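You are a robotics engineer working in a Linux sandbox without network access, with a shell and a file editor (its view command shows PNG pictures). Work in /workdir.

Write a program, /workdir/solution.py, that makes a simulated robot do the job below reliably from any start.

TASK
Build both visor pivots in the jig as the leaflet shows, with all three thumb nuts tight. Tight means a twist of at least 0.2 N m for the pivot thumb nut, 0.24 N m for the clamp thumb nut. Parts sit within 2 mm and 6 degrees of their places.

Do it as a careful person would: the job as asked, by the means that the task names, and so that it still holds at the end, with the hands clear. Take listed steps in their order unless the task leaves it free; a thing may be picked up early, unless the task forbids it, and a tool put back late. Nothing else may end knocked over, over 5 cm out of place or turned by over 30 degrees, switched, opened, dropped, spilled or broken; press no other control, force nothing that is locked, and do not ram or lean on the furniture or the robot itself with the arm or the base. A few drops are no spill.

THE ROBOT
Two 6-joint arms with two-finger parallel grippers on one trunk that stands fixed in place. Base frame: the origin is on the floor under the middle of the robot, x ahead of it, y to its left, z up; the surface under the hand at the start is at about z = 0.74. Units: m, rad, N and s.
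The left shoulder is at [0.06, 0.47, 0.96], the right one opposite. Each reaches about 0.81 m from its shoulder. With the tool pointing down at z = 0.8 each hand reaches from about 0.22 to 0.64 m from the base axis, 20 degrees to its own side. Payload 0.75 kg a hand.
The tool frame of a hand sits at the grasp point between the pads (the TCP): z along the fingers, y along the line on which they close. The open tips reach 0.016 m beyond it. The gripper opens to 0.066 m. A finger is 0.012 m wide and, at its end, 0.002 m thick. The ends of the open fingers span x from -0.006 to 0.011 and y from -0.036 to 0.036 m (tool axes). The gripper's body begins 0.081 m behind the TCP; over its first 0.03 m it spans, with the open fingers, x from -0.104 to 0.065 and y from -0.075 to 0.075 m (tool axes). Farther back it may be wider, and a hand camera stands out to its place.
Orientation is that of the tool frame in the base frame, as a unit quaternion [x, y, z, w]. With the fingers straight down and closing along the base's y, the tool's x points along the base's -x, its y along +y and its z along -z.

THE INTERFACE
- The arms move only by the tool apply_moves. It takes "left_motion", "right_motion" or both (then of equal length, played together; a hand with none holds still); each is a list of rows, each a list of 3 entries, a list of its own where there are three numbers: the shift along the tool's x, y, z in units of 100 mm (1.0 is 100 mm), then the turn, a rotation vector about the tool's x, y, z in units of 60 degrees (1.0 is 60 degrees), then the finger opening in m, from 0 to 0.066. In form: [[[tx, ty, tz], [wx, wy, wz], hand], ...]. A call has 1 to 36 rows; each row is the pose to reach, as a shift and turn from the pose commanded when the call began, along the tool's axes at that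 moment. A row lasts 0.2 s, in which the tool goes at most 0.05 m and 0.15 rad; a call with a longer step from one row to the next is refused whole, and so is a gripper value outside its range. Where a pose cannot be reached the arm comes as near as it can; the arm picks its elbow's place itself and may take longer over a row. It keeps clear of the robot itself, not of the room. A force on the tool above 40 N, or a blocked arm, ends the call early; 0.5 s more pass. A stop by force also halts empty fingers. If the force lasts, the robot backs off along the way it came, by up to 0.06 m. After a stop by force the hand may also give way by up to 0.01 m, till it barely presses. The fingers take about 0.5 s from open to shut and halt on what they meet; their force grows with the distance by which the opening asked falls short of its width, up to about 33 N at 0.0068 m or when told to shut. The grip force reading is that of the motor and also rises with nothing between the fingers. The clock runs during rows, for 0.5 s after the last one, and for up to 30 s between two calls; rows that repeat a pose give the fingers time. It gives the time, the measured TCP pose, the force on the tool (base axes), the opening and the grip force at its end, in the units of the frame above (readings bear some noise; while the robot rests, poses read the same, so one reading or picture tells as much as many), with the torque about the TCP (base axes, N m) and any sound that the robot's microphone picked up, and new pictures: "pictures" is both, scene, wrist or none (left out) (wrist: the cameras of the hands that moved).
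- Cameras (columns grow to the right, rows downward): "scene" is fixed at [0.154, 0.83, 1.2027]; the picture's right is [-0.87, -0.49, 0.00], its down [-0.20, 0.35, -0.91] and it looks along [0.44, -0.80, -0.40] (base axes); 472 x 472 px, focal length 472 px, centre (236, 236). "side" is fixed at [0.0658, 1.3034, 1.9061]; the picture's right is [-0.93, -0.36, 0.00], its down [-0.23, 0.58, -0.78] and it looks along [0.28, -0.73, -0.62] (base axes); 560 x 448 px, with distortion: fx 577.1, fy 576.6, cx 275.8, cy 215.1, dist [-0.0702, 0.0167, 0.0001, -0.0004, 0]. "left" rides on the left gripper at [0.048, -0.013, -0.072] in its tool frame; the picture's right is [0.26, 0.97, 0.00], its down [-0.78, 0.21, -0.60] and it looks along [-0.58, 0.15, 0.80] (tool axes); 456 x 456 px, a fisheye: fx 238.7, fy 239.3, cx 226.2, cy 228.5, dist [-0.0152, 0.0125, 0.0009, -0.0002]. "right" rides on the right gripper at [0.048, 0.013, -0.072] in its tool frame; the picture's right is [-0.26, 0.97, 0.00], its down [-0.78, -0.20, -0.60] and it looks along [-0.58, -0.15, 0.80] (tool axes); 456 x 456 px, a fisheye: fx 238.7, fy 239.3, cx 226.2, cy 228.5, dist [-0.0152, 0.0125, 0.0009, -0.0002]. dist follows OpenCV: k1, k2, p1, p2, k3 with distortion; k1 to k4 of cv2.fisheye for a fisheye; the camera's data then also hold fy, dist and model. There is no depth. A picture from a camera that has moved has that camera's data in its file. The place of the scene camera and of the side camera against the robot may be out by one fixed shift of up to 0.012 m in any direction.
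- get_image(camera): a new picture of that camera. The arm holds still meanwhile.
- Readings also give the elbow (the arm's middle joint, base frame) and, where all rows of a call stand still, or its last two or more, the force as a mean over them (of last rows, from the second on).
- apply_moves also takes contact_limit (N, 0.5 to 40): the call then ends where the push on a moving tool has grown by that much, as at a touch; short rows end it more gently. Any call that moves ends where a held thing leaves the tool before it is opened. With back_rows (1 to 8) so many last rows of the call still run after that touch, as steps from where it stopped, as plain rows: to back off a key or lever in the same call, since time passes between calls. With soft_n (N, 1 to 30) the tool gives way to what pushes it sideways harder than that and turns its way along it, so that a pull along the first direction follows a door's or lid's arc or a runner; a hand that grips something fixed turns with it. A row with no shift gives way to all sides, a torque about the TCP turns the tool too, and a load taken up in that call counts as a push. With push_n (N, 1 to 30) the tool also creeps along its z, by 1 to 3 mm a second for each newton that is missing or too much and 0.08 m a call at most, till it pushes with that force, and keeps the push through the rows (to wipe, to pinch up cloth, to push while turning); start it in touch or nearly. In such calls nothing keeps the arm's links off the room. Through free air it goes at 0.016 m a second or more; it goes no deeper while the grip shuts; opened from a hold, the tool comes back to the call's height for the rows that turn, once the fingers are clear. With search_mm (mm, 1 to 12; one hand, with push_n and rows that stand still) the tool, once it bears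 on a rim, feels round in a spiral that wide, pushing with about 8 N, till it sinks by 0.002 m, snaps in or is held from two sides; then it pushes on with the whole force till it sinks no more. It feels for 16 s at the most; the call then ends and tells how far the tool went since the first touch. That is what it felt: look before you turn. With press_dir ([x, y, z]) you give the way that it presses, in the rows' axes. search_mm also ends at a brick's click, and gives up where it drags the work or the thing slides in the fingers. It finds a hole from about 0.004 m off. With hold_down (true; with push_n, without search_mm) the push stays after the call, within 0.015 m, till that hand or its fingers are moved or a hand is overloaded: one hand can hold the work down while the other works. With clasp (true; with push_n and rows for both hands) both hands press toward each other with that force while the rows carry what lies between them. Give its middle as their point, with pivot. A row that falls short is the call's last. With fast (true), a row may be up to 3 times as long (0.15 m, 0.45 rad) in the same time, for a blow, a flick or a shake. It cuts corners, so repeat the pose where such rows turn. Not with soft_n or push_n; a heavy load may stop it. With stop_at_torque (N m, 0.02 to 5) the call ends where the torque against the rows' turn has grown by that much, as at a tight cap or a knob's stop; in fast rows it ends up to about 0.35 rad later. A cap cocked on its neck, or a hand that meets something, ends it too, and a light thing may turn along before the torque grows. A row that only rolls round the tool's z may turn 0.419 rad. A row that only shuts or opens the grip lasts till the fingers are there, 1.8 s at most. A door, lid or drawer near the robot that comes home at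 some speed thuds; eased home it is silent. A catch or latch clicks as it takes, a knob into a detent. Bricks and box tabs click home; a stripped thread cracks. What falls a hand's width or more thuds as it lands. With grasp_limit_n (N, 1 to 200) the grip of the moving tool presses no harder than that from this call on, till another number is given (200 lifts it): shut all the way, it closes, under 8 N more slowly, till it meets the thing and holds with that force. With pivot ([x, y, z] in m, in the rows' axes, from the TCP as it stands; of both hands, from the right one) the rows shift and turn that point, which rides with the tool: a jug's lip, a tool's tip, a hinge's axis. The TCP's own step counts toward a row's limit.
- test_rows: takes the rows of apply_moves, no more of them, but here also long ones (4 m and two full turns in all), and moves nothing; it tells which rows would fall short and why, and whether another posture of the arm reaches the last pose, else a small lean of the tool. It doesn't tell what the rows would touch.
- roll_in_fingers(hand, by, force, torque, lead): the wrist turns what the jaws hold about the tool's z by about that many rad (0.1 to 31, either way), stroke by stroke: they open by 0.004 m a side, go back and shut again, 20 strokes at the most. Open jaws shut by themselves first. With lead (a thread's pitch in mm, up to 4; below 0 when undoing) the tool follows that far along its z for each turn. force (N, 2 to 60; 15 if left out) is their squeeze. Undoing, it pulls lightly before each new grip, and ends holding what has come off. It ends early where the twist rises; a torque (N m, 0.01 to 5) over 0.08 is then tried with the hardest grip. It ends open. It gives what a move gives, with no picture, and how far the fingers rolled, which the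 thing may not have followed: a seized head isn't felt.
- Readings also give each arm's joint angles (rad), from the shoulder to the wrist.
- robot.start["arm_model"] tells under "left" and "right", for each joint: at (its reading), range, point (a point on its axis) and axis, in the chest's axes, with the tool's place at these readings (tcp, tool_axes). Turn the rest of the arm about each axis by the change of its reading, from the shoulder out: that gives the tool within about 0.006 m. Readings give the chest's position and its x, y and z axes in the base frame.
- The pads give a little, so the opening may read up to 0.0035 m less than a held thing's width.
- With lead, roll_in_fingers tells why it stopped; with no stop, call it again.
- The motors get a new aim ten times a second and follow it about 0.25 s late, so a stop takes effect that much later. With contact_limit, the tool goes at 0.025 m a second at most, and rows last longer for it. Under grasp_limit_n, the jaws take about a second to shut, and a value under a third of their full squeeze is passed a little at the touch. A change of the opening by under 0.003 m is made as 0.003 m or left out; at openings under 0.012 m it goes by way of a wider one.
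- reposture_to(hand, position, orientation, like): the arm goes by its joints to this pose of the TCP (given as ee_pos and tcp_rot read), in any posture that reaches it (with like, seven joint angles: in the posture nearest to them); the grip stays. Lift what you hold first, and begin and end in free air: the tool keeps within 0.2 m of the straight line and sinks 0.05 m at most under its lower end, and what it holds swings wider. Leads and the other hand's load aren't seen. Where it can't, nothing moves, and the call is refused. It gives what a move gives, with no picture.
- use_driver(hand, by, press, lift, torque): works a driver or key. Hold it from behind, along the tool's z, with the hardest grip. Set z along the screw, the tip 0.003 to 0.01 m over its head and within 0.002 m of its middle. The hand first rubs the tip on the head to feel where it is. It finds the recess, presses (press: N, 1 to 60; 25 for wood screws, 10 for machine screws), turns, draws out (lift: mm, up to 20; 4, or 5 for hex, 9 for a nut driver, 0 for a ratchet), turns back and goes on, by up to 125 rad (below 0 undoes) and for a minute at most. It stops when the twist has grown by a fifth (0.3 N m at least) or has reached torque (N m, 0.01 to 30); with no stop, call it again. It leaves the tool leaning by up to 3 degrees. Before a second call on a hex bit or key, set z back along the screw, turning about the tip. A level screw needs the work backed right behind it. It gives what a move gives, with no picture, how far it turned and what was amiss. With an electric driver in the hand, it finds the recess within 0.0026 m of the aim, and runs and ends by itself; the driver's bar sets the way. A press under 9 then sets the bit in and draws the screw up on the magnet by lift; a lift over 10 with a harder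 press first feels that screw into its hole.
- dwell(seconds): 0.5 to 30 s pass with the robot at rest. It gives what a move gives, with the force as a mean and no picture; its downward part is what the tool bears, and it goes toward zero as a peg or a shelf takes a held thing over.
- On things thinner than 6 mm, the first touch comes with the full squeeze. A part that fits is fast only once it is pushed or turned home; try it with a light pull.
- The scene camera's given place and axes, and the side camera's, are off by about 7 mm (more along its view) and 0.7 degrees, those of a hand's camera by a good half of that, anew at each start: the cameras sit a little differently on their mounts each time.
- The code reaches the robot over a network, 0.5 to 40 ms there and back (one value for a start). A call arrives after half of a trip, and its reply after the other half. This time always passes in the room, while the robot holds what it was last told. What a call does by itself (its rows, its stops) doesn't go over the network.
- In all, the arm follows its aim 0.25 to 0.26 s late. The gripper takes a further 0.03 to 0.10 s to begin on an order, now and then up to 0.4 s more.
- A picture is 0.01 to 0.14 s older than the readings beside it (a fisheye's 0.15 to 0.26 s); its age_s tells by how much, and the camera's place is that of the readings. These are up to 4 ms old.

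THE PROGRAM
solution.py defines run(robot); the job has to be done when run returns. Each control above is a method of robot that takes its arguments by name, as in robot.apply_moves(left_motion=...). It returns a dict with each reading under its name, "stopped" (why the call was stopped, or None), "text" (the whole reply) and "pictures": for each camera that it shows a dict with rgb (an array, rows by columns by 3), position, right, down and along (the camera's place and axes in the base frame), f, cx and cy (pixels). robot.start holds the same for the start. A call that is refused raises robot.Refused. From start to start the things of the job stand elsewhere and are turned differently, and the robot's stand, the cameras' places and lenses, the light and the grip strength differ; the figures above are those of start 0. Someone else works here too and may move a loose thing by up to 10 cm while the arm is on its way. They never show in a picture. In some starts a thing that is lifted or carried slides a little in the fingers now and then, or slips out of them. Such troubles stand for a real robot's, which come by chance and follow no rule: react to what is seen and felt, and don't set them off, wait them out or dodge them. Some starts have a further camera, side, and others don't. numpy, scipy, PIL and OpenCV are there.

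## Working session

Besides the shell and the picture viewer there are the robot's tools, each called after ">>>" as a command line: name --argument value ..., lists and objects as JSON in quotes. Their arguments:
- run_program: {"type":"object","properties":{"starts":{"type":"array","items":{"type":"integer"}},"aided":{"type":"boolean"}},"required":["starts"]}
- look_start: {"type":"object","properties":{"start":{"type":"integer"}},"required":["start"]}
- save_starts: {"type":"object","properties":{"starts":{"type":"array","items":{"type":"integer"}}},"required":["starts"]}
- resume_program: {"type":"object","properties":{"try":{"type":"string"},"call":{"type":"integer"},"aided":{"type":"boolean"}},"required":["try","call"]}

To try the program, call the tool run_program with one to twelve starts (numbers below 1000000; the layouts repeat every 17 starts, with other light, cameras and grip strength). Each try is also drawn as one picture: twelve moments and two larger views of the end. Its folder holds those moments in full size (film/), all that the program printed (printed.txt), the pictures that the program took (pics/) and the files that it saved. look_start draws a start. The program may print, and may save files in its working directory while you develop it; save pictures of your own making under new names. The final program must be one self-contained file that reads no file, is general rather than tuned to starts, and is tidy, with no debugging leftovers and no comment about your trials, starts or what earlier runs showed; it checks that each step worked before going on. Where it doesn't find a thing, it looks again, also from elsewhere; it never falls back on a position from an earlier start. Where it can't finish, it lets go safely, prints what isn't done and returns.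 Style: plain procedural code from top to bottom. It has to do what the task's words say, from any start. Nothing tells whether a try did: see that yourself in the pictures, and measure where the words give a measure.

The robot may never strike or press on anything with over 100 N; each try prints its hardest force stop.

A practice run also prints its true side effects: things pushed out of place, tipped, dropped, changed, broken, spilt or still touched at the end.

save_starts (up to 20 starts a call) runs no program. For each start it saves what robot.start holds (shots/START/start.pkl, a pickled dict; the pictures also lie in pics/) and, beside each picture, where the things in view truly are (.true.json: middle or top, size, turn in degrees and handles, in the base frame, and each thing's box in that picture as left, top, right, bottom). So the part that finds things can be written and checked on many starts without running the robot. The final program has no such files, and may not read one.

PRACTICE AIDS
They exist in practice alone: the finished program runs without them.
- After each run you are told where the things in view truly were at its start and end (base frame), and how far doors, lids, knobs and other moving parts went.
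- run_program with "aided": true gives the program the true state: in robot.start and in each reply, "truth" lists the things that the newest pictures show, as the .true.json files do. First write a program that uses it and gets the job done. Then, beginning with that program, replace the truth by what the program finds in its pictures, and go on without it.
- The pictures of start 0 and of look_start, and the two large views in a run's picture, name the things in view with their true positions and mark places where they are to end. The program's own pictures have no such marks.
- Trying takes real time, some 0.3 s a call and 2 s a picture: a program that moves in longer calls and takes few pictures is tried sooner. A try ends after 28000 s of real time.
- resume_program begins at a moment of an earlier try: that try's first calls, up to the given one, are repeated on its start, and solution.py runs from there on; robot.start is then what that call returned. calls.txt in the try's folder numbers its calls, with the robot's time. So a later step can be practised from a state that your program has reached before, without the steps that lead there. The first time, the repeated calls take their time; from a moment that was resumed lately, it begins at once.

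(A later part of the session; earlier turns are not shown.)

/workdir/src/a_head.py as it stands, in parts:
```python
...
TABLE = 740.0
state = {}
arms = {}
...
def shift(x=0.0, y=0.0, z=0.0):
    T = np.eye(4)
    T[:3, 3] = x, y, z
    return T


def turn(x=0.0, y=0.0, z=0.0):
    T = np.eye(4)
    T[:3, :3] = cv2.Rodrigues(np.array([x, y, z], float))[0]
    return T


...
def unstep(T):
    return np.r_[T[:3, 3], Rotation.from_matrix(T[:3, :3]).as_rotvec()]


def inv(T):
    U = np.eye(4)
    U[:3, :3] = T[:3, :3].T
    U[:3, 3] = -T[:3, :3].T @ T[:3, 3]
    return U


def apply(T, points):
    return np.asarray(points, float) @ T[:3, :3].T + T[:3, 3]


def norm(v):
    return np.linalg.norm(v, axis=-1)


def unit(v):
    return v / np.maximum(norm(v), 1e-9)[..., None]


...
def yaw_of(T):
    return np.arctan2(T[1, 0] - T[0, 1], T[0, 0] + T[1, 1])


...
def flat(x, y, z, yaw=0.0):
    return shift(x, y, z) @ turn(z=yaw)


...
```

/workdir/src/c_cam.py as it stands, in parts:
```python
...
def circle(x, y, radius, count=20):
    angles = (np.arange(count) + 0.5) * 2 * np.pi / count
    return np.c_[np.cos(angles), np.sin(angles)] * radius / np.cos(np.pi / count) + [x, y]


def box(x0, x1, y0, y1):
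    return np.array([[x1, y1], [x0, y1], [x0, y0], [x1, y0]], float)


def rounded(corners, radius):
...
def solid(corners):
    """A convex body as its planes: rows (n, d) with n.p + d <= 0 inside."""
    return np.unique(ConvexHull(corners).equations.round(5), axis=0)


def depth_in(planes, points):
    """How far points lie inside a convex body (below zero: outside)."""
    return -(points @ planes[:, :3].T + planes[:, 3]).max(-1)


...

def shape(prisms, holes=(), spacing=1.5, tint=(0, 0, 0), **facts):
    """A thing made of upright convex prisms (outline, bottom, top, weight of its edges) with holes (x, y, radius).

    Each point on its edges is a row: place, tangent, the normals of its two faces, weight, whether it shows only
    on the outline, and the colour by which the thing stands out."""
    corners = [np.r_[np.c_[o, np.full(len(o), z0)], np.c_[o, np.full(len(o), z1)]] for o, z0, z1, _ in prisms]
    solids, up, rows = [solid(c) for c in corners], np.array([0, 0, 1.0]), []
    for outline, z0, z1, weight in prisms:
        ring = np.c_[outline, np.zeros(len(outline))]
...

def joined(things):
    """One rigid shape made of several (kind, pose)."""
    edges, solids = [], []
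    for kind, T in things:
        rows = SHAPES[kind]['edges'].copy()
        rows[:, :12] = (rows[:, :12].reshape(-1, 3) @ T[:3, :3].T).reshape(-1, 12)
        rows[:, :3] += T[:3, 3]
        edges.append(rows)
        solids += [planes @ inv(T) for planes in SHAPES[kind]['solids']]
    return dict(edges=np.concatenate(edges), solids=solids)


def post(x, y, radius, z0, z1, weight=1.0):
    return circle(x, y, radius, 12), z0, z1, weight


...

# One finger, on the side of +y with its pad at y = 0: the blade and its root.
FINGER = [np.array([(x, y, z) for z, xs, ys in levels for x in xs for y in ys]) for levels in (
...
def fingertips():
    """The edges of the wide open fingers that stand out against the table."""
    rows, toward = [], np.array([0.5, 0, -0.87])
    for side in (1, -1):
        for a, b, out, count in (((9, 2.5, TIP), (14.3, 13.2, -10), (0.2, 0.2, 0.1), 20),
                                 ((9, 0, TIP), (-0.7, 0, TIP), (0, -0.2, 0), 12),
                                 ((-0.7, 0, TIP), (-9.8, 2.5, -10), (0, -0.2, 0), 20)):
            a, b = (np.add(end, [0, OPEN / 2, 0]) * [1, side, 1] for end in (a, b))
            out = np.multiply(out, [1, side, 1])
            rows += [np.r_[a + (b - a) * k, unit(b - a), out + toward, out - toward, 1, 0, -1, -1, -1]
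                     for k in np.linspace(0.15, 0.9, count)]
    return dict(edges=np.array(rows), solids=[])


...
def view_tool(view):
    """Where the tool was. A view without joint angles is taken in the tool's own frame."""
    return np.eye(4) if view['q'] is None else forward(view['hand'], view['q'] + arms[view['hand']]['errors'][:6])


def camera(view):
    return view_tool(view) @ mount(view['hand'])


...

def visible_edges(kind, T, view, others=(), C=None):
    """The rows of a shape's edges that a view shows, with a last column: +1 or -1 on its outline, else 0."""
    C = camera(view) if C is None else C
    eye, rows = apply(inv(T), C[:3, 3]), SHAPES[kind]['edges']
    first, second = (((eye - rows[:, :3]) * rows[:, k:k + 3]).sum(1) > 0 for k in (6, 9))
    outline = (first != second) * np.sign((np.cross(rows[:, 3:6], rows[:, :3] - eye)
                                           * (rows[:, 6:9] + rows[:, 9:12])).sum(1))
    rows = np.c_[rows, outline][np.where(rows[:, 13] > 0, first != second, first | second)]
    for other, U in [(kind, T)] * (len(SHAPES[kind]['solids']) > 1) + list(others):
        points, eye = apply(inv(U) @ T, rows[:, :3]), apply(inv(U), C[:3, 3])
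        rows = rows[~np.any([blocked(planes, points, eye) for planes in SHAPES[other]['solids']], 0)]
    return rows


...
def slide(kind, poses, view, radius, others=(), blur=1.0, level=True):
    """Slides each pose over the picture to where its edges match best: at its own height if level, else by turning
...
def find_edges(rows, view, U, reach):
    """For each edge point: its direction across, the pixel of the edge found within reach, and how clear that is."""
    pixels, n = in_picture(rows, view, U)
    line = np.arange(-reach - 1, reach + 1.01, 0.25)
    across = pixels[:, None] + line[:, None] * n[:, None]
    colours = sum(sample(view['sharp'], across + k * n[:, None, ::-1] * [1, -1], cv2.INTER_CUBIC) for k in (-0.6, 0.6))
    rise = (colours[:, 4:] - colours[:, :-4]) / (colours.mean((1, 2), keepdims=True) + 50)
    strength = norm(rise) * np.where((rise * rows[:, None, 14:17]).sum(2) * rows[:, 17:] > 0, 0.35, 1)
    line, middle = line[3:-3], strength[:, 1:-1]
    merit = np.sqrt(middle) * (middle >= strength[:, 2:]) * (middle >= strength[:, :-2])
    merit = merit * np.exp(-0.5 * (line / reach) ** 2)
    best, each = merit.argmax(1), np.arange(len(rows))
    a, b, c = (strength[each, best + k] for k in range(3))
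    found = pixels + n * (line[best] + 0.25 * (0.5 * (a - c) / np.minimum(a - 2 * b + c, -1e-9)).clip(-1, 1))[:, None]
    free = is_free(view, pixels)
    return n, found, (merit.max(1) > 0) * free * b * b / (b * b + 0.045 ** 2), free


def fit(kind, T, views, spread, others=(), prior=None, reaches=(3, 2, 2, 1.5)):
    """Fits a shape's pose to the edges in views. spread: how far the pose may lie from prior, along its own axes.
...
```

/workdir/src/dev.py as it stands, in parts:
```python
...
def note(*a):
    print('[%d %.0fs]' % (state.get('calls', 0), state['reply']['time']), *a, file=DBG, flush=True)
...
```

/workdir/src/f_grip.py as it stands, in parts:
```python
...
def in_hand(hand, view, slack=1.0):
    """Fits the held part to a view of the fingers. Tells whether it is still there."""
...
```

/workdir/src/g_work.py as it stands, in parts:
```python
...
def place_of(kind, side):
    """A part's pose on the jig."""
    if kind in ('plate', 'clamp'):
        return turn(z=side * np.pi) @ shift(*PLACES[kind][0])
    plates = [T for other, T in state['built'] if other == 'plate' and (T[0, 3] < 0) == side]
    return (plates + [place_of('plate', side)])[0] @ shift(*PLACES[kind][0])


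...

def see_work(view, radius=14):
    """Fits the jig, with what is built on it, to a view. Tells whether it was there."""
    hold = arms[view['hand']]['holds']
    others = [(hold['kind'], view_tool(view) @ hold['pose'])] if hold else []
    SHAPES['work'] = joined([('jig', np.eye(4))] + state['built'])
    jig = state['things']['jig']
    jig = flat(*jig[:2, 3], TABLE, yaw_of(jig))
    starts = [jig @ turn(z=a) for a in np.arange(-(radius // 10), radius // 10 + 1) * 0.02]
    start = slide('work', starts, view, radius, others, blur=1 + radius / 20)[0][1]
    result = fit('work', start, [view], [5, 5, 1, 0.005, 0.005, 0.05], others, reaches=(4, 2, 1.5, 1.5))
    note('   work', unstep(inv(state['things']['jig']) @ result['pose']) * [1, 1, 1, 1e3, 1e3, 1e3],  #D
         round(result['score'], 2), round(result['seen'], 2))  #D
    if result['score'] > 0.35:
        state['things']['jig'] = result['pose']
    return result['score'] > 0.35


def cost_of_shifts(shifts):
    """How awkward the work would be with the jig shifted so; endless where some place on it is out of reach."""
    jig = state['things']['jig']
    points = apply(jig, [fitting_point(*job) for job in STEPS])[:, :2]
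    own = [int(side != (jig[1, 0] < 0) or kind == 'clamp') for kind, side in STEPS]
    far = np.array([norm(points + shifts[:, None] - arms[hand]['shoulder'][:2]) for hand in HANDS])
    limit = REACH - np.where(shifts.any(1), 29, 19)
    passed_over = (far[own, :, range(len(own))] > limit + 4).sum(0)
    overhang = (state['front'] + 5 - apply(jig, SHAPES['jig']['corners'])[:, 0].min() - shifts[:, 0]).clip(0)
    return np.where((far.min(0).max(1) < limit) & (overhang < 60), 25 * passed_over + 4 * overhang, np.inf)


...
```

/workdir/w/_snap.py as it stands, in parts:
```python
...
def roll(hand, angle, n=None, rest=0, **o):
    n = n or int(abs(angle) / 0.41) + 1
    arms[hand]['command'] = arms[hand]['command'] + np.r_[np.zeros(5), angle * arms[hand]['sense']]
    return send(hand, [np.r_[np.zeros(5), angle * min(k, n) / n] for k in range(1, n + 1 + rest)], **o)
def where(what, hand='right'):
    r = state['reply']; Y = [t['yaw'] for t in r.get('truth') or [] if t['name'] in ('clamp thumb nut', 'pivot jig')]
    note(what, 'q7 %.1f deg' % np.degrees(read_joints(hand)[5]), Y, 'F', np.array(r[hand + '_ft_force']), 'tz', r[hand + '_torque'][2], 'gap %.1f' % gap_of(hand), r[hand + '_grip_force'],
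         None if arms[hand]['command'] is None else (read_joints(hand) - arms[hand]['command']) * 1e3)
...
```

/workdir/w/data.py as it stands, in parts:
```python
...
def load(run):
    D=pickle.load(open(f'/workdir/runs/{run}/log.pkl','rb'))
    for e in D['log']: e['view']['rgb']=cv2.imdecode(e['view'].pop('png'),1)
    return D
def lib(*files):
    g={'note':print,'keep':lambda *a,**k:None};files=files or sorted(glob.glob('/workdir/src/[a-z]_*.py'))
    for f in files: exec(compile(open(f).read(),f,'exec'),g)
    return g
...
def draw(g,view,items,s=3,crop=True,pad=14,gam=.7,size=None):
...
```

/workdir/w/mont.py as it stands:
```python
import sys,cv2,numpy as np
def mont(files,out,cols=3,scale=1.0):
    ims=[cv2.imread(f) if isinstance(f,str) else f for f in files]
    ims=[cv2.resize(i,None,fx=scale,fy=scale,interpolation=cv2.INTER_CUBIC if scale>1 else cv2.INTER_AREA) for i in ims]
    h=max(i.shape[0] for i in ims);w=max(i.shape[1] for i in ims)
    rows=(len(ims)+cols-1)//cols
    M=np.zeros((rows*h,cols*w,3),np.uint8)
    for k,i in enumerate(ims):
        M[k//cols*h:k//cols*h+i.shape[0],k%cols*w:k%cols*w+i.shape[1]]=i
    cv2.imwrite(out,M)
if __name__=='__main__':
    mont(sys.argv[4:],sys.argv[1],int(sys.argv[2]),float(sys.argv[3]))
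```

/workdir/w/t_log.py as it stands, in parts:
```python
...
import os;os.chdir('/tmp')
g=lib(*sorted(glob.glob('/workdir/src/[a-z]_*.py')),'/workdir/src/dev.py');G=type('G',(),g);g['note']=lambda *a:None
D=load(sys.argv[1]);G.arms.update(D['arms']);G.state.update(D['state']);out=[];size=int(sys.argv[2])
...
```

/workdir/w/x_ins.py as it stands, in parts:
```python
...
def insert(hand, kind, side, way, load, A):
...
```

View /workdir/w/a.png

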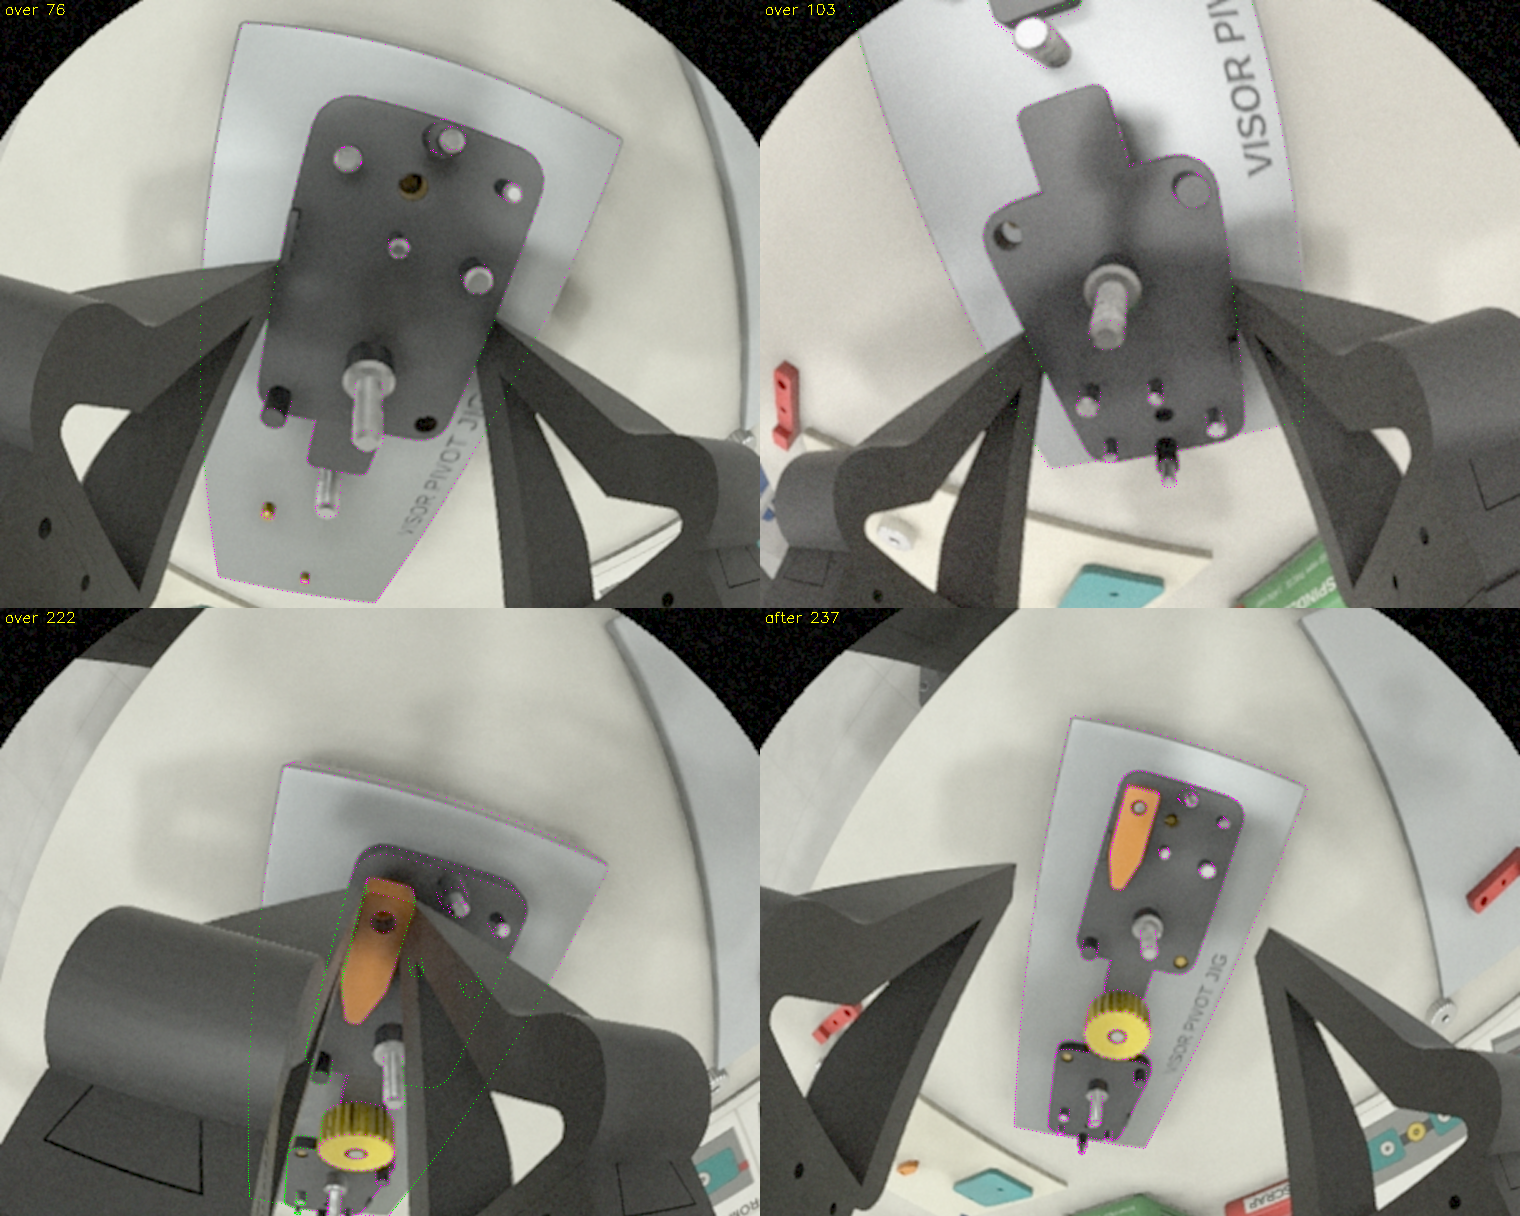

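```bash
cd /workdir && export OMP_NUM_THREADS=1 OPENBLAS_NUM_THREADS=1 && cat > w/t_work.py <<'E'
"""t_work.py RUN tags [first last]: refits work and held part in logged views"""
import sys,time;sys.path.insert(0,'w')
from data import *
import os;os.chdir('/tmp')
g=lib(*sorted(glob.glob('/workdir/src/[a-z]_*.py')),'/workdir/src/dev.py');G=type('G',(),g);g['note']=lambda *a:None
D=load(sys.argv[1]);G.arms.update(D['arms']);G.state.update(D['state']);out=[]
lo,hi=map(int,sys.argv[3:5]) if len(sys.argv)>3 else (0,9999)
J0=None
for e in D['log']:
    if e['tag'] not in sys.argv[2].split(',') or not lo<=e['call']<=hi:continue
    v=e['view'];h=v['hand'];G.state['built']=e['built'];G.state['things']['jig']=e['jig']
    if J0 is None:J0=G.flat(*e['jig'][:2,3],740,G.yaw_of(e['jig']))
    G.arms[h]['holds']=dict(kind=e['kind'],pose=e['held']) if 'held' in e else None
    t=time.time()
    if 'held' in e: G.in_hand(h,v)
    ok=G.see_work(v);t=time.time()-t
    J=G.state['things']['jig'];s=''
    if 'held' in e:
        P=G.view_tool(v)@G.arms[h]['holds']['pose']
        s=min((G.unstep(G.inv(J@G.place_of(e['kind'],side))@P)*[1,1,1,1e3,1e3,1e3] for side in (0,1)),key=lambda d:abs(d[:3]).sum()+abs(d[5])/100)
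    print(e['call'],e['tag'],e['kind'],h[0],ok,'jig',G.unstep(G.inv(J0)@J)*[1,1,1,1e3,1e3,1e3],'err',s,'%.1fs'%t)
    items=[(e['kind'],P)] if 'held' in e else []
    items+=[(k,J@T) for k,T in e['built'][::-1]]+[('jig',J)]
    im=draw(g,v,items,size=500,pad=70,gam=.55);cv2.putText(im,'%s %d'%(e['tag'],e['call']),(4,14),0,.5,(0,255,255));out.append(im)
mont(out[-9:],'/workdir/w/a.png',3)
E
python w/t_work.py 015_start1 over,pushed,after,stuck
```

```text
Traceback (most recent call last):
  File "/workdir/w/t_work.py", line 15, in <module>
    if 'held' in e: G.in_hand(h,v)
                    ~~~~~~~~~^^^^^
  File "/workdir/src/f_grip.py", line 189, in in_hand
    round(result['score'], 2), round(result['seen'], 2), 'gap %.1f' % gap_of(hand))  #D
                                                                      ~~~~~~^^^^^^
  File "/workdir/src/b_arm.py", line 103, in gap_of
    return 1000 * state['reply'][hand + '_opening']
                  ~~~~~^^^^^^^^^
KeyError: 'reply'
```

```bash
cd /workdir && export OMP_NUM_THREADS=1 OPENBLAS_NUM_THREADS=1 && sed -i "s/^J0=None/J0=None;G.state['reply']={'left_opening':0,'right_opening':0}/" w/t_work.py && python w/t_work.py 015_start1 over,pushed,after,stuck > /tmp/before.txt; cp -r src w/src_v2 && python - <<'E'
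import re
s=open('src/c_cam.py').read()
old=s[s.index("def shape(prisms"):s.index("def joined(")]
new='''def prism(outline, bottom, top, weights=(1, 1, 0.5), tint=(0, 0, 0)):
    """An upright convex body, the weights of its top, upright and bottom edges, and the colour that sets it off."""
    return outline, bottom, top, weights, tint


def shape(prisms, holes=(), spacing=1.5, **facts):
    """A thing made of prisms, with holes (x, y, radius) through the first.

    Each point on its edges is a row: place, tangent, the normals of its two faces, weight, whether it shows only
    on the outline, and tint."""
    corners = [np.r_[np.c_[o, np.full(len(o), z0)], np.c_[o, np.full(len(o), z1)]] for o, z0, z1, _, _ in prisms]
    solids, up, rows = [solid(c) for c in corners], np.array([0, 0, 1.0]), []
    for outline, z0, z1, weights, tint in prisms:
        ring = np.c_[outline, np.zeros(len(outline))]
        sides = np.roll(ring, -1, 0) - ring
        outward = np.cross(unit(sides), up)
        for j, (corner, side) in enumerate(zip(ring, sides)):
            count = max(1, round(norm(side) / spacing))
            for k in (np.arange(count) + 0.5) / count:
                rows.append(np.r_[corner + side * k + up * z1, unit(side), outward[j], up, weights[0], 0, tint])
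                rows.append(np.r_[corner + side * k + up * z0, unit(side), outward[j], -up, weights[2], 0, tint])
            for z in np.arange(z0 + 1, z1, spacing):
                rows.append(np.r_[corner + up * z, up, outward[j], outward[j - 1], weights[1],
                                  outward[j] @ outward[j - 1] > 0.75, tint])
    rows = np.array([row for row in rows if row[12] > 0])
    for planes in solids:
        for sign in (0.3, -0.3):
            rows = rows[depth_in(planes, rows[:, :3] + sign * unit(rows[:, 6:9] - rows[:, 9:12])) < 0.15]
    for x, y, radius in holes:
        for rim in circle(0, 0, 1, 14):
            rim = unit(np.r_[rim, 0])
            for z, face in ((prisms[0][2], up), (prisms[0][1], -up)):
                rows = np.r_[rows, [np.r_[[x, y, z] + rim * radius, np.cross(rim, up), face, face, 1.5, np.zeros(4)]]]
    corners = np.concatenate(corners)
    return dict(facts, solids=solids, edges=rows, corners=corners, hull=solid(corners), height=prisms[0][2],
                middle=(corners.min(0) + corners.max(0)) / 2 * [1, 1, 0] + up * prisms[0][2] / 2,
                size=norm(np.ptp(corners[:, :2], axis=0)) / 2 / (1.414 if facts.get('round') else 1))


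'''
s=s.replace(old,new)
old=s[s.index("def post("):s.index("# One finger,")]
new='''def post(x, y, radius, bottom, top, weights=(1, 1, 0.5), tint=(0, 0, 0)):
    return prism(circle(x, y, radius, 12), bottom, top, weights, tint)


LIGHT, DARK, BRASS = (1, 1, 1), (-1, -1, -1), (1, 0.5, -1.5)
RED, ORANGE, YELLOW, TEAL, BLUE = (2, -1, -1), (2, 0, -2), (1, 1, -2), (-2, 1, 1), (-2, 0, 2)
DECK = 19.0            # height of the jig's top
DOWELS = (37, -21, 2.8), (98, 2, 2.3)
PINS = (30, -16, 2.95), (50, -16, 1.9), (32, 2, 1.9), (47, 16, 2.4)
BODY = rounded([(60, 25), (-24, 28), (-24, -28), (60, -25)], 8)
SHAPES = dict(
    jig=shape([prism(box(-130, 130, -49.7, 49.7), 3, DECK, (1, 1, 0.3)), post(0, 0, 3.8, DECK, 42.6, (0.7, 0.7, 0.3))]
              + [post(x * side, y * side, radius, DECK, DECK + 6, (0.6, 0.6, 0.3), BRASS)
                 for x, y, radius in DOWELS for side in (1, -1)], spacing=3),
    plate=shape([prism(BODY, 0, 7.5, (1, 1, 1), DARK), prism(rounded(box(-44, -18, -10, 10), 3), 0, 7.5, tint=DARK),
                 post(0, 0, 6, 7.5, 16.6, (1, 0, 0), LIGHT), post(0, 0, 3, 16.6, 36.3, (0.7, 0.6, 0), LIGHT),
                 post(-17, 21, 3.4, 7.5, 17.3, (0.2, 0.2, 0), DARK), post(56, 0, 3.4, 7.5, 17.3, (0.1, 0.2, 0), DARK),
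                 post(56, 0, 2, 17.3, 23.3, (0.6, 0.2, 0), LIGHT), prism(box(23, 34.5, 23.5, 25.6), 7.5, 11.5, (0, 0, 0))]
                + [post(x, y, radius, 7.5, 15.1, (1, 0, 0), LIGHT) for x, y, radius in PINS], spacing=2),
    clamp=shape([prism(circle(0, 0, 15.4, 48), 0, 16, tint=YELLOW)], [(0, 0, 4.5)], round=True),
    pawl=shape([prism(np.array([(6.7, 5.9), (-20.4, 5.9), (-33.3, 2), (-33.3, -2), (-20.4, -5.9), (6.7, -5.9)]), 0, 9,
                      tint=ORANGE)], [(0, 0, 2.86)], spacing=1.2),
    buffer=shape([prism(circle(0, 0, 6.25, 28), 0, 8.5, tint=BLUE)], [(0, 0, 2.4)], round=True),
    catch=shape([prism(box(-8, 48, -6, 6), 0, 9, tint=RED), prism(box(36, 48, -6, 6), 9, 15.5, tint=RED)],
                [(0, 0, 3.2), (20, 0, 2.3)]),
    wheel=shape([prism(circle(0, 0, 17.8, 54), 0, 8.7)], [(0, 0, 6.35)], round=True),
    cover=shape([prism(BODY, 0, 7.5, tint=TEAL)], [(0, 0, 3.5), (56, 0, 2.35)], spacing=2),
    nut=shape([prism(circle(0, 0, 12.2, 44), 0, 11)], [(0, 0, 3.4)], round=True),
    board=shape([prism(box(-125, 125, -120, 120), 0, 8)], spacing=5))

'''
s=s.replace(old,new)
s=s.replace("1, 0, -1, -1, -1]\n","1, 0, DARK]\n")
old=s[s.index("def visible_edges("):s.index("    for other, U in [(kind, T)]")]
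new='''def visible_edges(kind, T, view, others=(), C=None):
    """The rows of a shape's edges that a view shows, each tint turned into the fall in colour across its edge:
    from the thing to what lies behind it, or from a top to the darker wall under it."""
    C = camera(view) if C is None else C
    eye, rows = apply(inv(T), C[:3, 3]), SHAPES[kind]['edges']
    first, second = (((eye - rows[:, :3]) * rows[:, k:k + 3]).sum(1) > 0 for k in (6, 9))
    one, two = ((np.cross(rows[:, 3:6], rows[:, :3] - eye) * rows[:, k:k + 3]).sum(1, keepdims=True) for k in (6, 9))
    fall = np.where((first != second)[:, None], np.sign(one + two) * rows[:, 14:],
                    np.sign(one - two) * (rows[:, 11:12] > 0.9))
    rows = np.c_[rows[:, :14], fall][np.where(rows[:, 13] > 0, first != second, first | second)]
'''
s=s.replace(old,new)
s=s.replace("(rise * rows[:, None, 14:17]).sum(2) * rows[:, 17:] > 0","(rise * rows[:, None, 14:]).sum(2) > 0")
open('src/c_cam.py','w').write(s)
E
python w/t_work.py 015_start1 over,pushed,after,stuck > /tmp/after.txt; paste -d'\n' /tmp/before.txt /tmp/after.txt | cut -c1-150
```

```text
75 over plate l True jig [ 0.   0.   0.  -2.4  3.   0. ] err [ 0.9  2.2 14.5  4.7  2.  -2.1] 0.2s
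75 over plate l True jig [ 0.  -0.   0.  -2.4  3.   0. ] err [ 0.9  2.2 14.6  4.9  1.2 -1.6] 0.2s
76 over plate l True jig [ 0.8 -0.1  0.  -1.8  4.8  2.6] err [ 0.5 -0.8  7.8  1.1 -5.6 -3.4] 0.2s
76 over plate l True jig [ 0.8 -0.1  0.  -1.6  4.7  2.6] err [ 0.5 -0.8  7.8  1.4 -6.3 -3. ] 0.1s
78 pushed plate l True jig [ 0.5  0.2  0.6 -2.8  0.5  0. ] err [1.1 0.  1.1 2.3 1.2 0.6] 0.2s
78 pushed plate l True jig [ 0.5  0.2  0.6 -2.7  0.5  0.1] err [1.1 0.  1.1 2.3 1.3 1.1] 0.2s
79 over plate l True jig [ 0.6  0.1  0.7 -2.2  0.4 -0.1] err [ 1.2  0.1  4.   1.8 -6.4  1.2] 0.2s
79 over plate l True jig [ 0.6  0.1  0.7 -2.3  0.4 -0.1] err [ 1.2  0.1  4.   1.9 -6.3  1.4] 0.2s
82 pushed plate l True jig [ 0.3  0.1  0.4 -2.7  1.3 -0.2] err [0.5 0.3 1.  1.9 0.8 1. ] 0.2s
82 pushed plate l True jig [ 0.3  0.1  0.5 -2.6  1.3 -0.1] err [0.5 0.3 1.1 1.9 1.  1.3] 0.2s
83 over plate l True jig [ 0.7  0.1  1.  -3.3  0.6 -0.5] err [ 1.3  0.2  2.5  1.4 -6.3  1.1] 0.2s
83 over plate l True jig [ 0.7  0.1  1.  -3.3  0.6 -0.5] err [ 1.3  0.2  2.5  1.7 -6.4  1.3] 0.2s
85 pushed plate l True jig [ 0.5  0.1  0.6 -3.1  1.7 -0.5] err [ 1.3  0.2  1.1  1.6 -0.2  1.2] 0.2s
85 pushed plate l True jig [ 0.5  0.1  0.6 -3.1  1.7 -0.5] err [1.3 0.2 1.1 1.5 0.  1.5] 0.2s
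86 over plate l True jig [ 0.6 -0.2  1.  -2.9  0.8  1. ] err [ 0.6  0.3  6.3  1.  -5.7  0.6] 0.2s
86 over plate l True jig [ 0.6 -0.2  1.  -2.9  0.8  1. ] err [ 0.6  0.3  6.4  1.9 -6.3  0.7] 0.2s
88 pushed plate l True jig [ 0.5 -0.1  0.3 -2.6  0.9  0.9] err [ 1.2  0.3  1.  -0.9  0.3  1.3] 0.2s
88 pushed plate l True jig [ 0.5 -0.1  0.3 -2.5  0.9  0.9] err [ 1.2  0.3  1.  -1.2  0.3  1.7] 0.2s
92 after plate l True jig [ 3.   0.6 -1.1 -2.3 -4.2 -0.6] err  0.2s
92 after plate l True jig [ 3.   0.6 -1.1 -1.9 -4.  -0.7] err  0.1s
102 over plate r True jig [ 1.   1.3  0.1  0.1 -2.7 -0.5] err [-1.6 -1.8 18.5  2.1 -0.2  2. ] 0.2s
102 over plate r True jig [ 1.   1.4 -0.  -1.  -2.3 -0.3] err [-1.5 -1.6 18.6  1.6  1.7  1.5] 0.2s
103 over plate r True jig [ 0.6  1.9  0.2  1.   3.5 -3.5] err [ 3.2  0.2  7.2 -7.3 -0.5  4.1] 0.2s
103 over plate r True jig [ 0.8  2.   0.3 -0.2  3.9 -3.1] err [ 3.4  0.3  7.3 -6.1  3.2  2.6] 0.2s
109 stuck plate r True jig [ 0.7  2.4  0.1  0.2  5.3 -0.6] err [ 3.4  1.2  7.2 -2.2  2.9  1.4] 0.2s
109 stuck plate r True jig [ 0.8  2.4  0.1 -0.   4.8 -1.5] err [ 3.5  1.2  7.3 -0.6  4.3  1.6] 0.2s
116 over plate r True jig [ 0.3  1.8  0.2  4.   1.6 -4.4] err [-0.2 -0.4  7.   6.6 -7.1 -0.6] 0.2s
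116 over plate r True jig [ 0.3  1.8  0.2  4.2  1.4 -4.4] err [-0.2 -0.4  7.1  8.2 -5.4 -1.5] 0.2s
118 pushed plate r True jig [ 0.1  1.5  0.   3.6  2.8 -4.7] err [ 0.3  0.2  1.  -1.7 -1.1  5.7] 0.2s
118 pushed plate r True jig [ 0.2  1.6  0.   2.7  3.3 -3. ] err [ 0.4  0.2  1.  -2.1  0.9  4. ] 0.2s
119 over plate r True jig [0.  2.5 0.4 1.3 1.3 0.7] err [-0.1  0.1  1.3 -7.9 -1.4 -0.7] 0.2s
119 over plate r True jig [0.  2.5 0.4 1.5 1.2 0.8] err [-0.1  0.1  1.4 -7.5 -0.3 -0.6] 0.2s
121 pushed plate r True jig [ 0.4  1.9  0.1  2.3  3.8 -1.7] err [ 0.5  0.2  0.9 -0.3  2.1  1.8] 0.2s
121 pushed plate r True jig [ 0.5  1.9  0.1  1.7  4.7 -1.4] err [ 0.7  0.2  0.8 -0.6  4.   1.5] 0.2s
122 over plate r True jig [ 0.2  2.1  0.4  4.5  2.  -5.3] err [0.2 0.1 1.2 2.6 1.4 4.8] 0.2s
122 over plate r True jig [ 0.4  2.1  0.4  3.8  3.6 -6. ] err [0.5 0.2 1.1 1.9 3.8 6. ] 0.2s
124 pushed plate r True jig [ 0.   1.8  0.2  3.6  2.5 -6.3] err [0.3 0.2 1.  2.5 1.6 5.5] 0.2s
124 pushed plate r True jig [ 0.2  1.8  0.2  3.5  3.6 -5.8] err [0.4 0.2 0.9 2.3 2.8 5.3] 0.2s
128 after plate r True jig [ 0.6  2.3 -0.   2.6 -0.8  0.7] err  0.2s
128 after plate r True jig [ 0.6  2.3 -0.   2.9 -0.9  0.5] err  0.2s
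136 over clamp r True jig [ 0.1  0.3 -0.8 -3.6  5.3 -2.7] err [    2.7     1.     26.1    16.1    11.3 -1568.4] 0.3s
136 over clamp r True jig [-0.1  0.4 -0.6 -3.9  6.1 -2.5] err [    2.7     0.9    25.9    18.2    12.4 -1568.5] 0.2s
137 over clamp r True jig [-0.1  0.5  0.6 -1.3  3.9 -3.9] err [    0.2     1.7    16.9     1.1    10.9 -1568. ] 0.2s
137 over clamp r True jig [-0.3  0.5  0.8 -1.4  3.4 -3.6] err [    0.4     1.6    16.7     1.6    12.4 -1568.3] 0.2s
140 pushed clamp r True jig [-0.1  0.6  0.5 -1.3  5.2 -3.3] err [   0.8   -0.     7.4    3.1   -3.3 1569. ] 0.2s
140 pushed clamp r True jig [-0.2  0.7  0.8 -1.3  4.4 -3.2] err [   0.6    0.1    7.     0.9   -2.2 1568.9] 0.2s
209 after clamp r True jig [-0.3  2.2 -2.2 -1.6  1.   2. ] err  0.2s
209 after clamp r True jig [-0.5  2.2 -1.9 -0.   2.8  1.6] err  0.2s
221 over pawl l True jig [ 1.2  0.4 -0.2 -1.6  2.1 -1.9] err [ -1.8   1.5  16.2  -0.9 -22.9 -10. ] 0.2s
221 over pawl l True jig [ 1.5  0.5 -0.1 -1.7  1.8 -2.4] err [ -2.1   1.5  16.   -0.8 -22.8 -10.2] 0.2s
222 over pawl l True jig [-1.6 -0.3  0.5 -1.6  1.7  2.8] err [  3.   -0.1   6.   -3.5 -10.1  -6.3] 0.2s
222 over pawl l True jig [-0.4 -0.1  0.9 -0.1  4.2  0.7] err [  1.7  -0.1   5.7  -4.7 -14.2  -2.9] 0.2s
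224 pushed pawl l True jig [-0.6 -0.2  0.7  1.3  3.2  2. ] err [  1.6  -0.2   0.7   3.3 -28.6  -6.6] 0.2s
224 pushed pawl l True jig [ 0.2 -0.1  1.   0.1  5.8  1.1] err [  0.8  -0.3   0.7   4.6 -31.3  -5.6] 0.2s
225 over pawl l True jig [-1.9 -0.3  0.6 -1.   1.5  4.2] err [ 3.5 -0.3  1.4  7.7  9.2 -7.5] 0.2s
225 over pawl l True jig [-1.4 -0.2  0.9  0.3  2.6  3.3] err [ 2.9 -0.2  1.2  6.3  8.  -6.3] 0.2s
227 pushed pawl l True jig [-1.1  0.   0.8  1.5  2.8  0.6] err [  2.1  -0.    0.6   3.8 -13.6   3.9] 0.2s
227 pushed pawl l True jig [-0.7  0.1  1.   1.8  3.6 -0.2] err [  1.4  -0.1   0.4   3.9 -24.    5. ] 0.2s
228 over pawl l True jig [-1.4 -0.3  0.9 -0.3  1.4  3.2] err [ 3.1 -0.   3.2 -2.1 -5.9  6.2] 0.2s
228 over pawl l True jig [-0.8 -0.2  1.2  1.   2.4  2.4] err [ 2.4  0.   3.  -3.5 -7.6  7.1] 0.2s
230 pushed pawl l True jig [-1.6 -0.1  0.3  1.3  1.   2.9] err [  2.2   0.1   0.8   1.8 -13.2   1.2] 0.2s
230 pushed pawl l True jig [-0.8  0.   0.6  2.1  1.9  1.8] err [  1.4   0.1   0.6   1.3 -16.8   3.5] 0.2s
231 over pawl l True jig [-1.7 -0.4  1.   0.5  1.4  0.9] err [ 2.9 -0.1  3.9  3.  -7.1 -1.8] 0.2s
231 over pawl l True jig [-0.3 -0.1  1.6  0.9  5.5 -1.3] err [  1.4  -0.1   3.8   2.8 -12.5   0.8] 0.2s
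233 pushed pawl l True jig [-1.3 -0.2  0.9 -0.5  3.5  1.4] err [  2.9  -0.2   1.3   5.4 -16.1 -12. ] 0.2s
233 pushed pawl l True jig [-0.1 -0.1  1.3 -0.2  6.5  0.2] err [  1.5  -0.1   1.2   5.  -18.9 -10.4] 0.2s
237 after pawl l True jig [ 1.7  0.6  1.4 -2.4 -2.9  0.4] err  0.2s
237 after pawl l True jig [ 1.5  0.6  1.5 -2.7  0.9 -0.4] err  0.2s
```

```bash
cd /workdir && export OMP_NUM_THREADS=1 OPENBLAS_NUM_THREADS=1 && sed -i 's/size=500,pad=70/size=760,pad=45/; s/mont(out\[-9:\],.\/workdir\/w\/a.png.,3)/mont(out[-4:],"\/workdir\/w\/a.png",2)/' w/t_work.py && python w/t_work.py 015_start1 over,pushed 221 225
```

```text
221 over pawl l True jig [-0.   0.  -0.1 -1.7  1.8  0. ] err [ -2.1   1.5  16.   -0.8 -22.8 -10.2] 0.3s
222 over pawl l True jig [-1.9 -0.5  0.9 -0.1  4.2  3.1] err [  1.7  -0.1   5.7  -4.7 -14.2  -2.9] 0.2s
224 pushed pawl l True jig [-1.3 -0.5  1.   0.1  5.8  3.5] err [  0.8  -0.3   0.7   4.6 -31.3  -5.6] 0.2s
225 over pawl l True jig [-2.9 -0.6  0.9  0.3  2.6  5.7] err [ 2.9 -0.2  1.2  6.3  8.  -6.3] 0.2s
```

View /workdir/w/a.png

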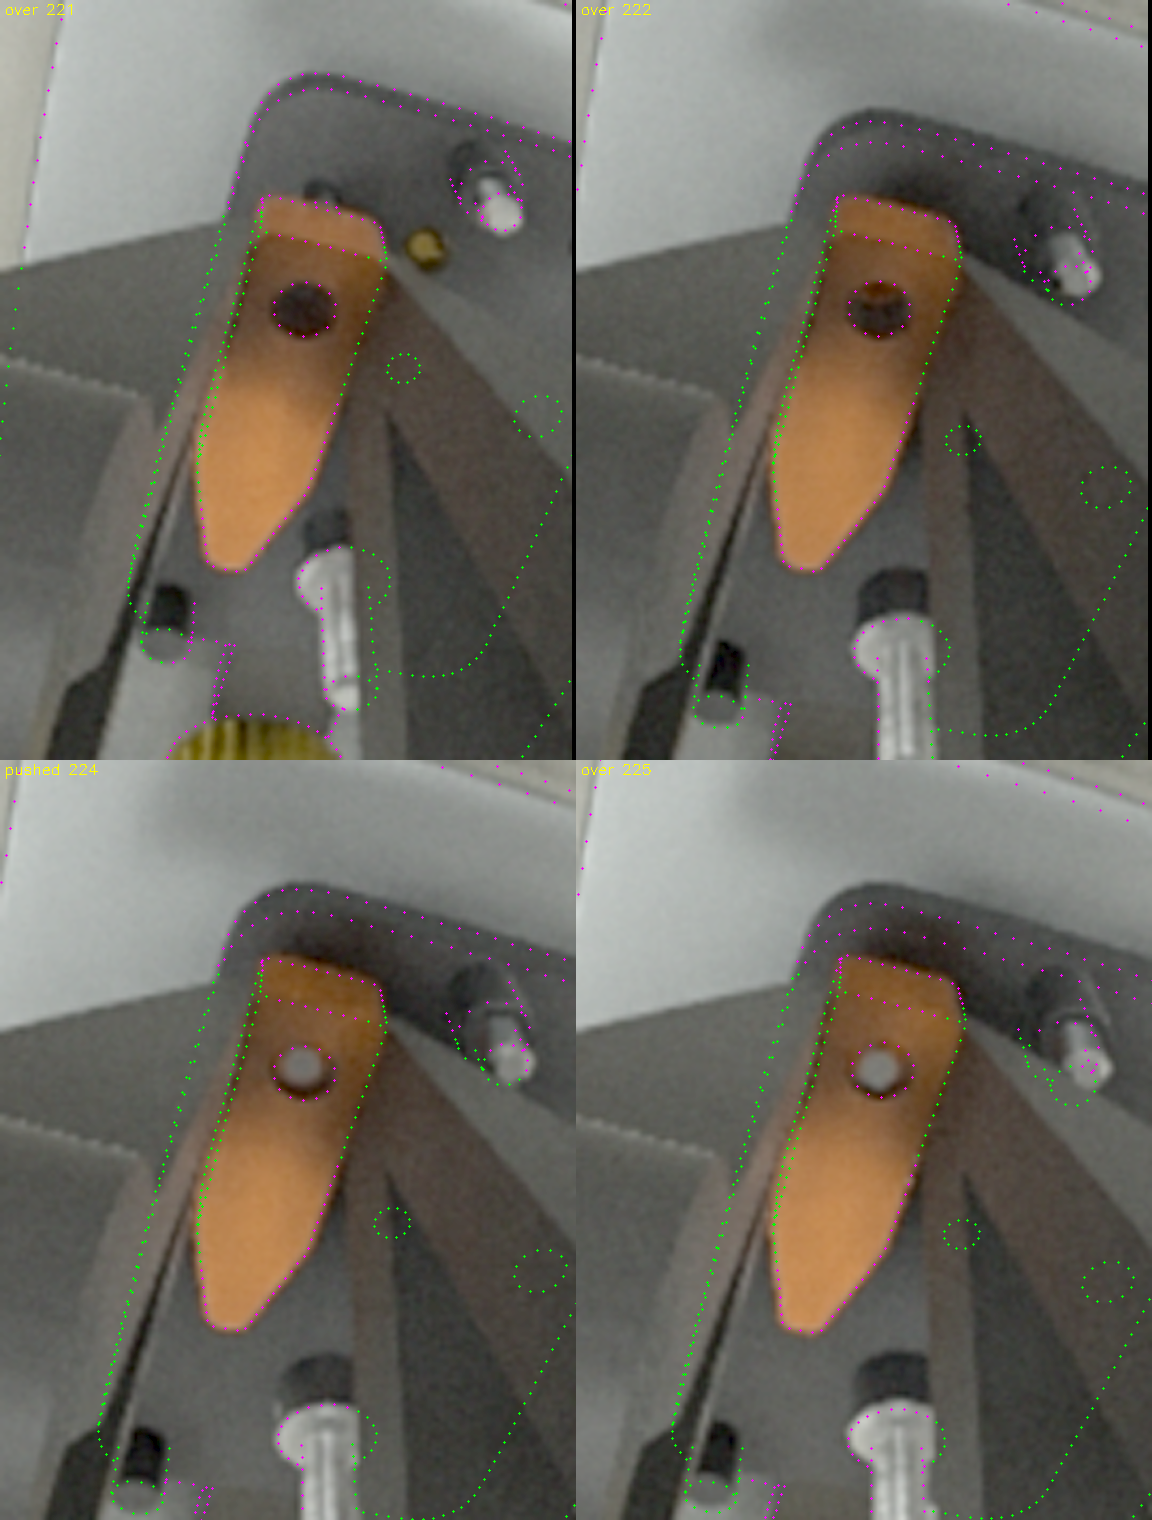

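```bash
cd /workdir && export OMP_NUM_THREADS=1 OPENBLAS_NUM_THREADS=1 && python - <<'E'
s=open('src/c_cam.py').read()
s=s.replace('''    """One rigid shape made of several (kind, pose)."""
    edges, solids = [], []
    for kind, T in things:
        rows = SHAPES[kind]['edges'].copy()
''','''    """One rigid shape made of several (kind, pose, weight)."""
    edges, solids = [], []
    for kind, T, weight in things:
        rows = SHAPES[kind]['edges'].copy()
        rows[:, 12] *= weight
''')
open('src/c_cam.py','w').write(s)
s=open('src/g_work.py').read()
old=s[s.index("def see_work("):s.index("def cost_of_shifts")]
new='''def see_work(view, radius=14):
    """Fits the jig, with what is built on it, to a view; the back plate under the hand counts most.
    Tells whether it was there."""
    hold, jig = arms[view['hand']]['holds'], state['things']['jig']
    others = [(hold['kind'], view_tool(view) @ hold['pose'])] if hold else []
    under = (inv(jig) @ view_tool(view))[0, 3]
    SHAPES['work'] = joined([('jig', np.eye(4), 0.3 if len(state['built']) > 1 else 1)] + [
        (kind, T, 1 if kind == 'plate' and T[0, 3] * under > -1000 else 0.3) for kind, T in state['built']])
    jig, spread = flat(*jig[:2, 3], TABLE, yaw_of(jig)), [5, 5, 1, 0.005, 0.005, 0.05]
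    starts = [jig @ turn(z=a) for a in np.arange(-(radius // 10), radius // 10 + 1) * 0.02]
    start = slide('work', starts, view, radius, others, blur=1 + radius / 20)[0][1]
    result = max((fit('work', start @ shift(*d), [view], spread, others, start, reaches=(3, 2))
                  for d in ((0, 0), (2.5, 0), (-2.5, 0), (0, 2), (0, -2))), key=lambda r: r['score'])
    result = fit('work', result['pose'], [view], spread, others, start, reaches=(2, 1.5, 1.5))
    note('   work', unstep(inv(state['things']['jig']) @ result['pose']) * [1, 1, 1, 1e3, 1e3, 1e3],  #D
         round(result['score'], 2), round(result['seen'], 2))  #D
    if result['score'] > 0.35:
        state['things']['jig'] = result['pose']
    return result['score'] > 0.35


'''
s=s.replace(old,new)
open('src/g_work.py','w').write(s)
E
python w/t_work.py 015_start1 over,pushed,after,stuck 92 237 | cut -c1-140;  python w/t_work.py 015_start1 over,pushed 221 225 >/dev/null
```

```text
92 after plate l True jig [-0.  -0.  -1.1 -2.  -4.  -0. ] err  0.3s
102 over plate r True jig [-2.   0.8  0.1 -1.  -2.6  0.3] err [-1.5 -1.7 18.5  1.5  1.4  1.4] 0.3s
103 over plate r True jig [-2.5  1.4  0.2  1.3  3.3 -2.4] err [ 3.2  0.2  7.3 -4.6  2.5  2.5] 0.3s
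109 stuck plate r True jig [-3.6  0.8  0.  -0.5 -0.1 -0.2] err [ 2.1  0.1  7.7 -1.2 -0.6  0.9] 0.3s
116 over plate r True jig [-2.7  1.3  0.2  2.8  2.5 -2.7] err [-0.1 -0.4  7.   6.8 -4.3 -2.5] 0.3s
118 pushed plate r True jig [-3.7  0.1 -0.1 -0.9 -0.8  0.1] err [-0.5 -0.8  1.4 -5.7 -3.2  1.6] 0.3s
119 over plate r True jig [-3.   2.   0.4  0.4  1.   3.2] err [-0.2  0.1  1.4 -8.7 -0.5 -2.5] 0.3s
121 pushed plate r True jig [-2.6  1.3  0.1  1.6  4.5 -0.3] err [ 0.6  0.2  0.9 -0.7  3.8  0.9] 0.3s
122 over plate r True jig [-3.   1.7  0.4  1.5  1.3 -1.1] err [ 0.   0.1  1.2 -0.4  1.5  1.6] 0.3s
124 pushed plate r True jig [-3.2  1.4  0.2  0.4  1.2 -0.4] err [ 0.   0.1  1.1 -0.7  0.4  0.5] 0.3s
128 after plate r True jig [-2.5  1.7 -0.   1.3 -1.2  1.3] err  0.3s
136 over clamp r True jig [-3.   0.1 -0.1 -1.2  3.1 -0.6] err [    2.8     0.8    25.4    13.8    12.6 -1569.8] 0.4s
137 over clamp r True jig [-3.2  0.2  1.4  0.9  1.8 -2.2] err [    0.3     1.5    16.1    -1.5    11.8 -1569.2] 0.4s
140 pushed clamp r True jig [-3.3  0.3  1.3 -0.   2.  -1.6] err [   0.5    0.2    6.5   -0.    -5.1 1567.9] 0.4s
209 after clamp r True jig [-3.6  1.6 -1.5 -1.   0.2  1.9] err  0.4s
221 over pawl l True jig [-1.4  0.   0.  -0.6 -0.  -2.1] err [ -2.1   1.4  15.7  -1.9 -21.   -9.9] 0.4s
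222 over pawl l True jig [-1.7 -0.3  1.7 -1.6  2.4 -2.9] err [ -0.1  -0.1   4.8  -3.2 -12.4   1.3] 0.4s
224 pushed pawl l True jig [-1.8 -0.3  1.5 -0.9  1.9 -1.9] err [ -0.2  -0.2  -0.2   5.7 -27.4  -2.1] 0.4s
225 over pawl l True jig [-1.6 -0.2  1.9 -1.6  0.6 -1.7] err [ 0.  -0.3 -0.   8.2 10.  -0.8] 0.4s
227 pushed pawl l True jig [-1.9 -0.1  1.6 -0.9  2.3 -2.3] err [ -0.5  -0.2  -0.3   6.7 -22.8   7.7] 0.4s
228 over pawl l True jig [-1.7 -0.2  2.1 -1.4  0.5 -3.4] err [ 0.2  0.   1.9 -1.1 -5.8 13.5] 0.4s
230 pushed pawl l True jig [-1.8 -0.2  1.3 -1.1  2.3 -1. ] err [ -0.7  -0.   -0.    4.5 -17.2   6.8] 0.4s
231 over pawl l True jig [-1.9 -0.4  2.1 -1.5  1.2 -4.1] err [-0.  -0.1  2.9  5.1 -8.2  4.2] 0.4s
233 pushed pawl l True jig [-2.  -0.4  1.6 -1.   2.5 -1.6] err [  0.5  -0.1   0.5   5.8 -14.9  -8.1] 0.4s
237 after pawl l True jig [-1.6  0.   1.2 -2.   0.3 -1. ] err  0.4s
```

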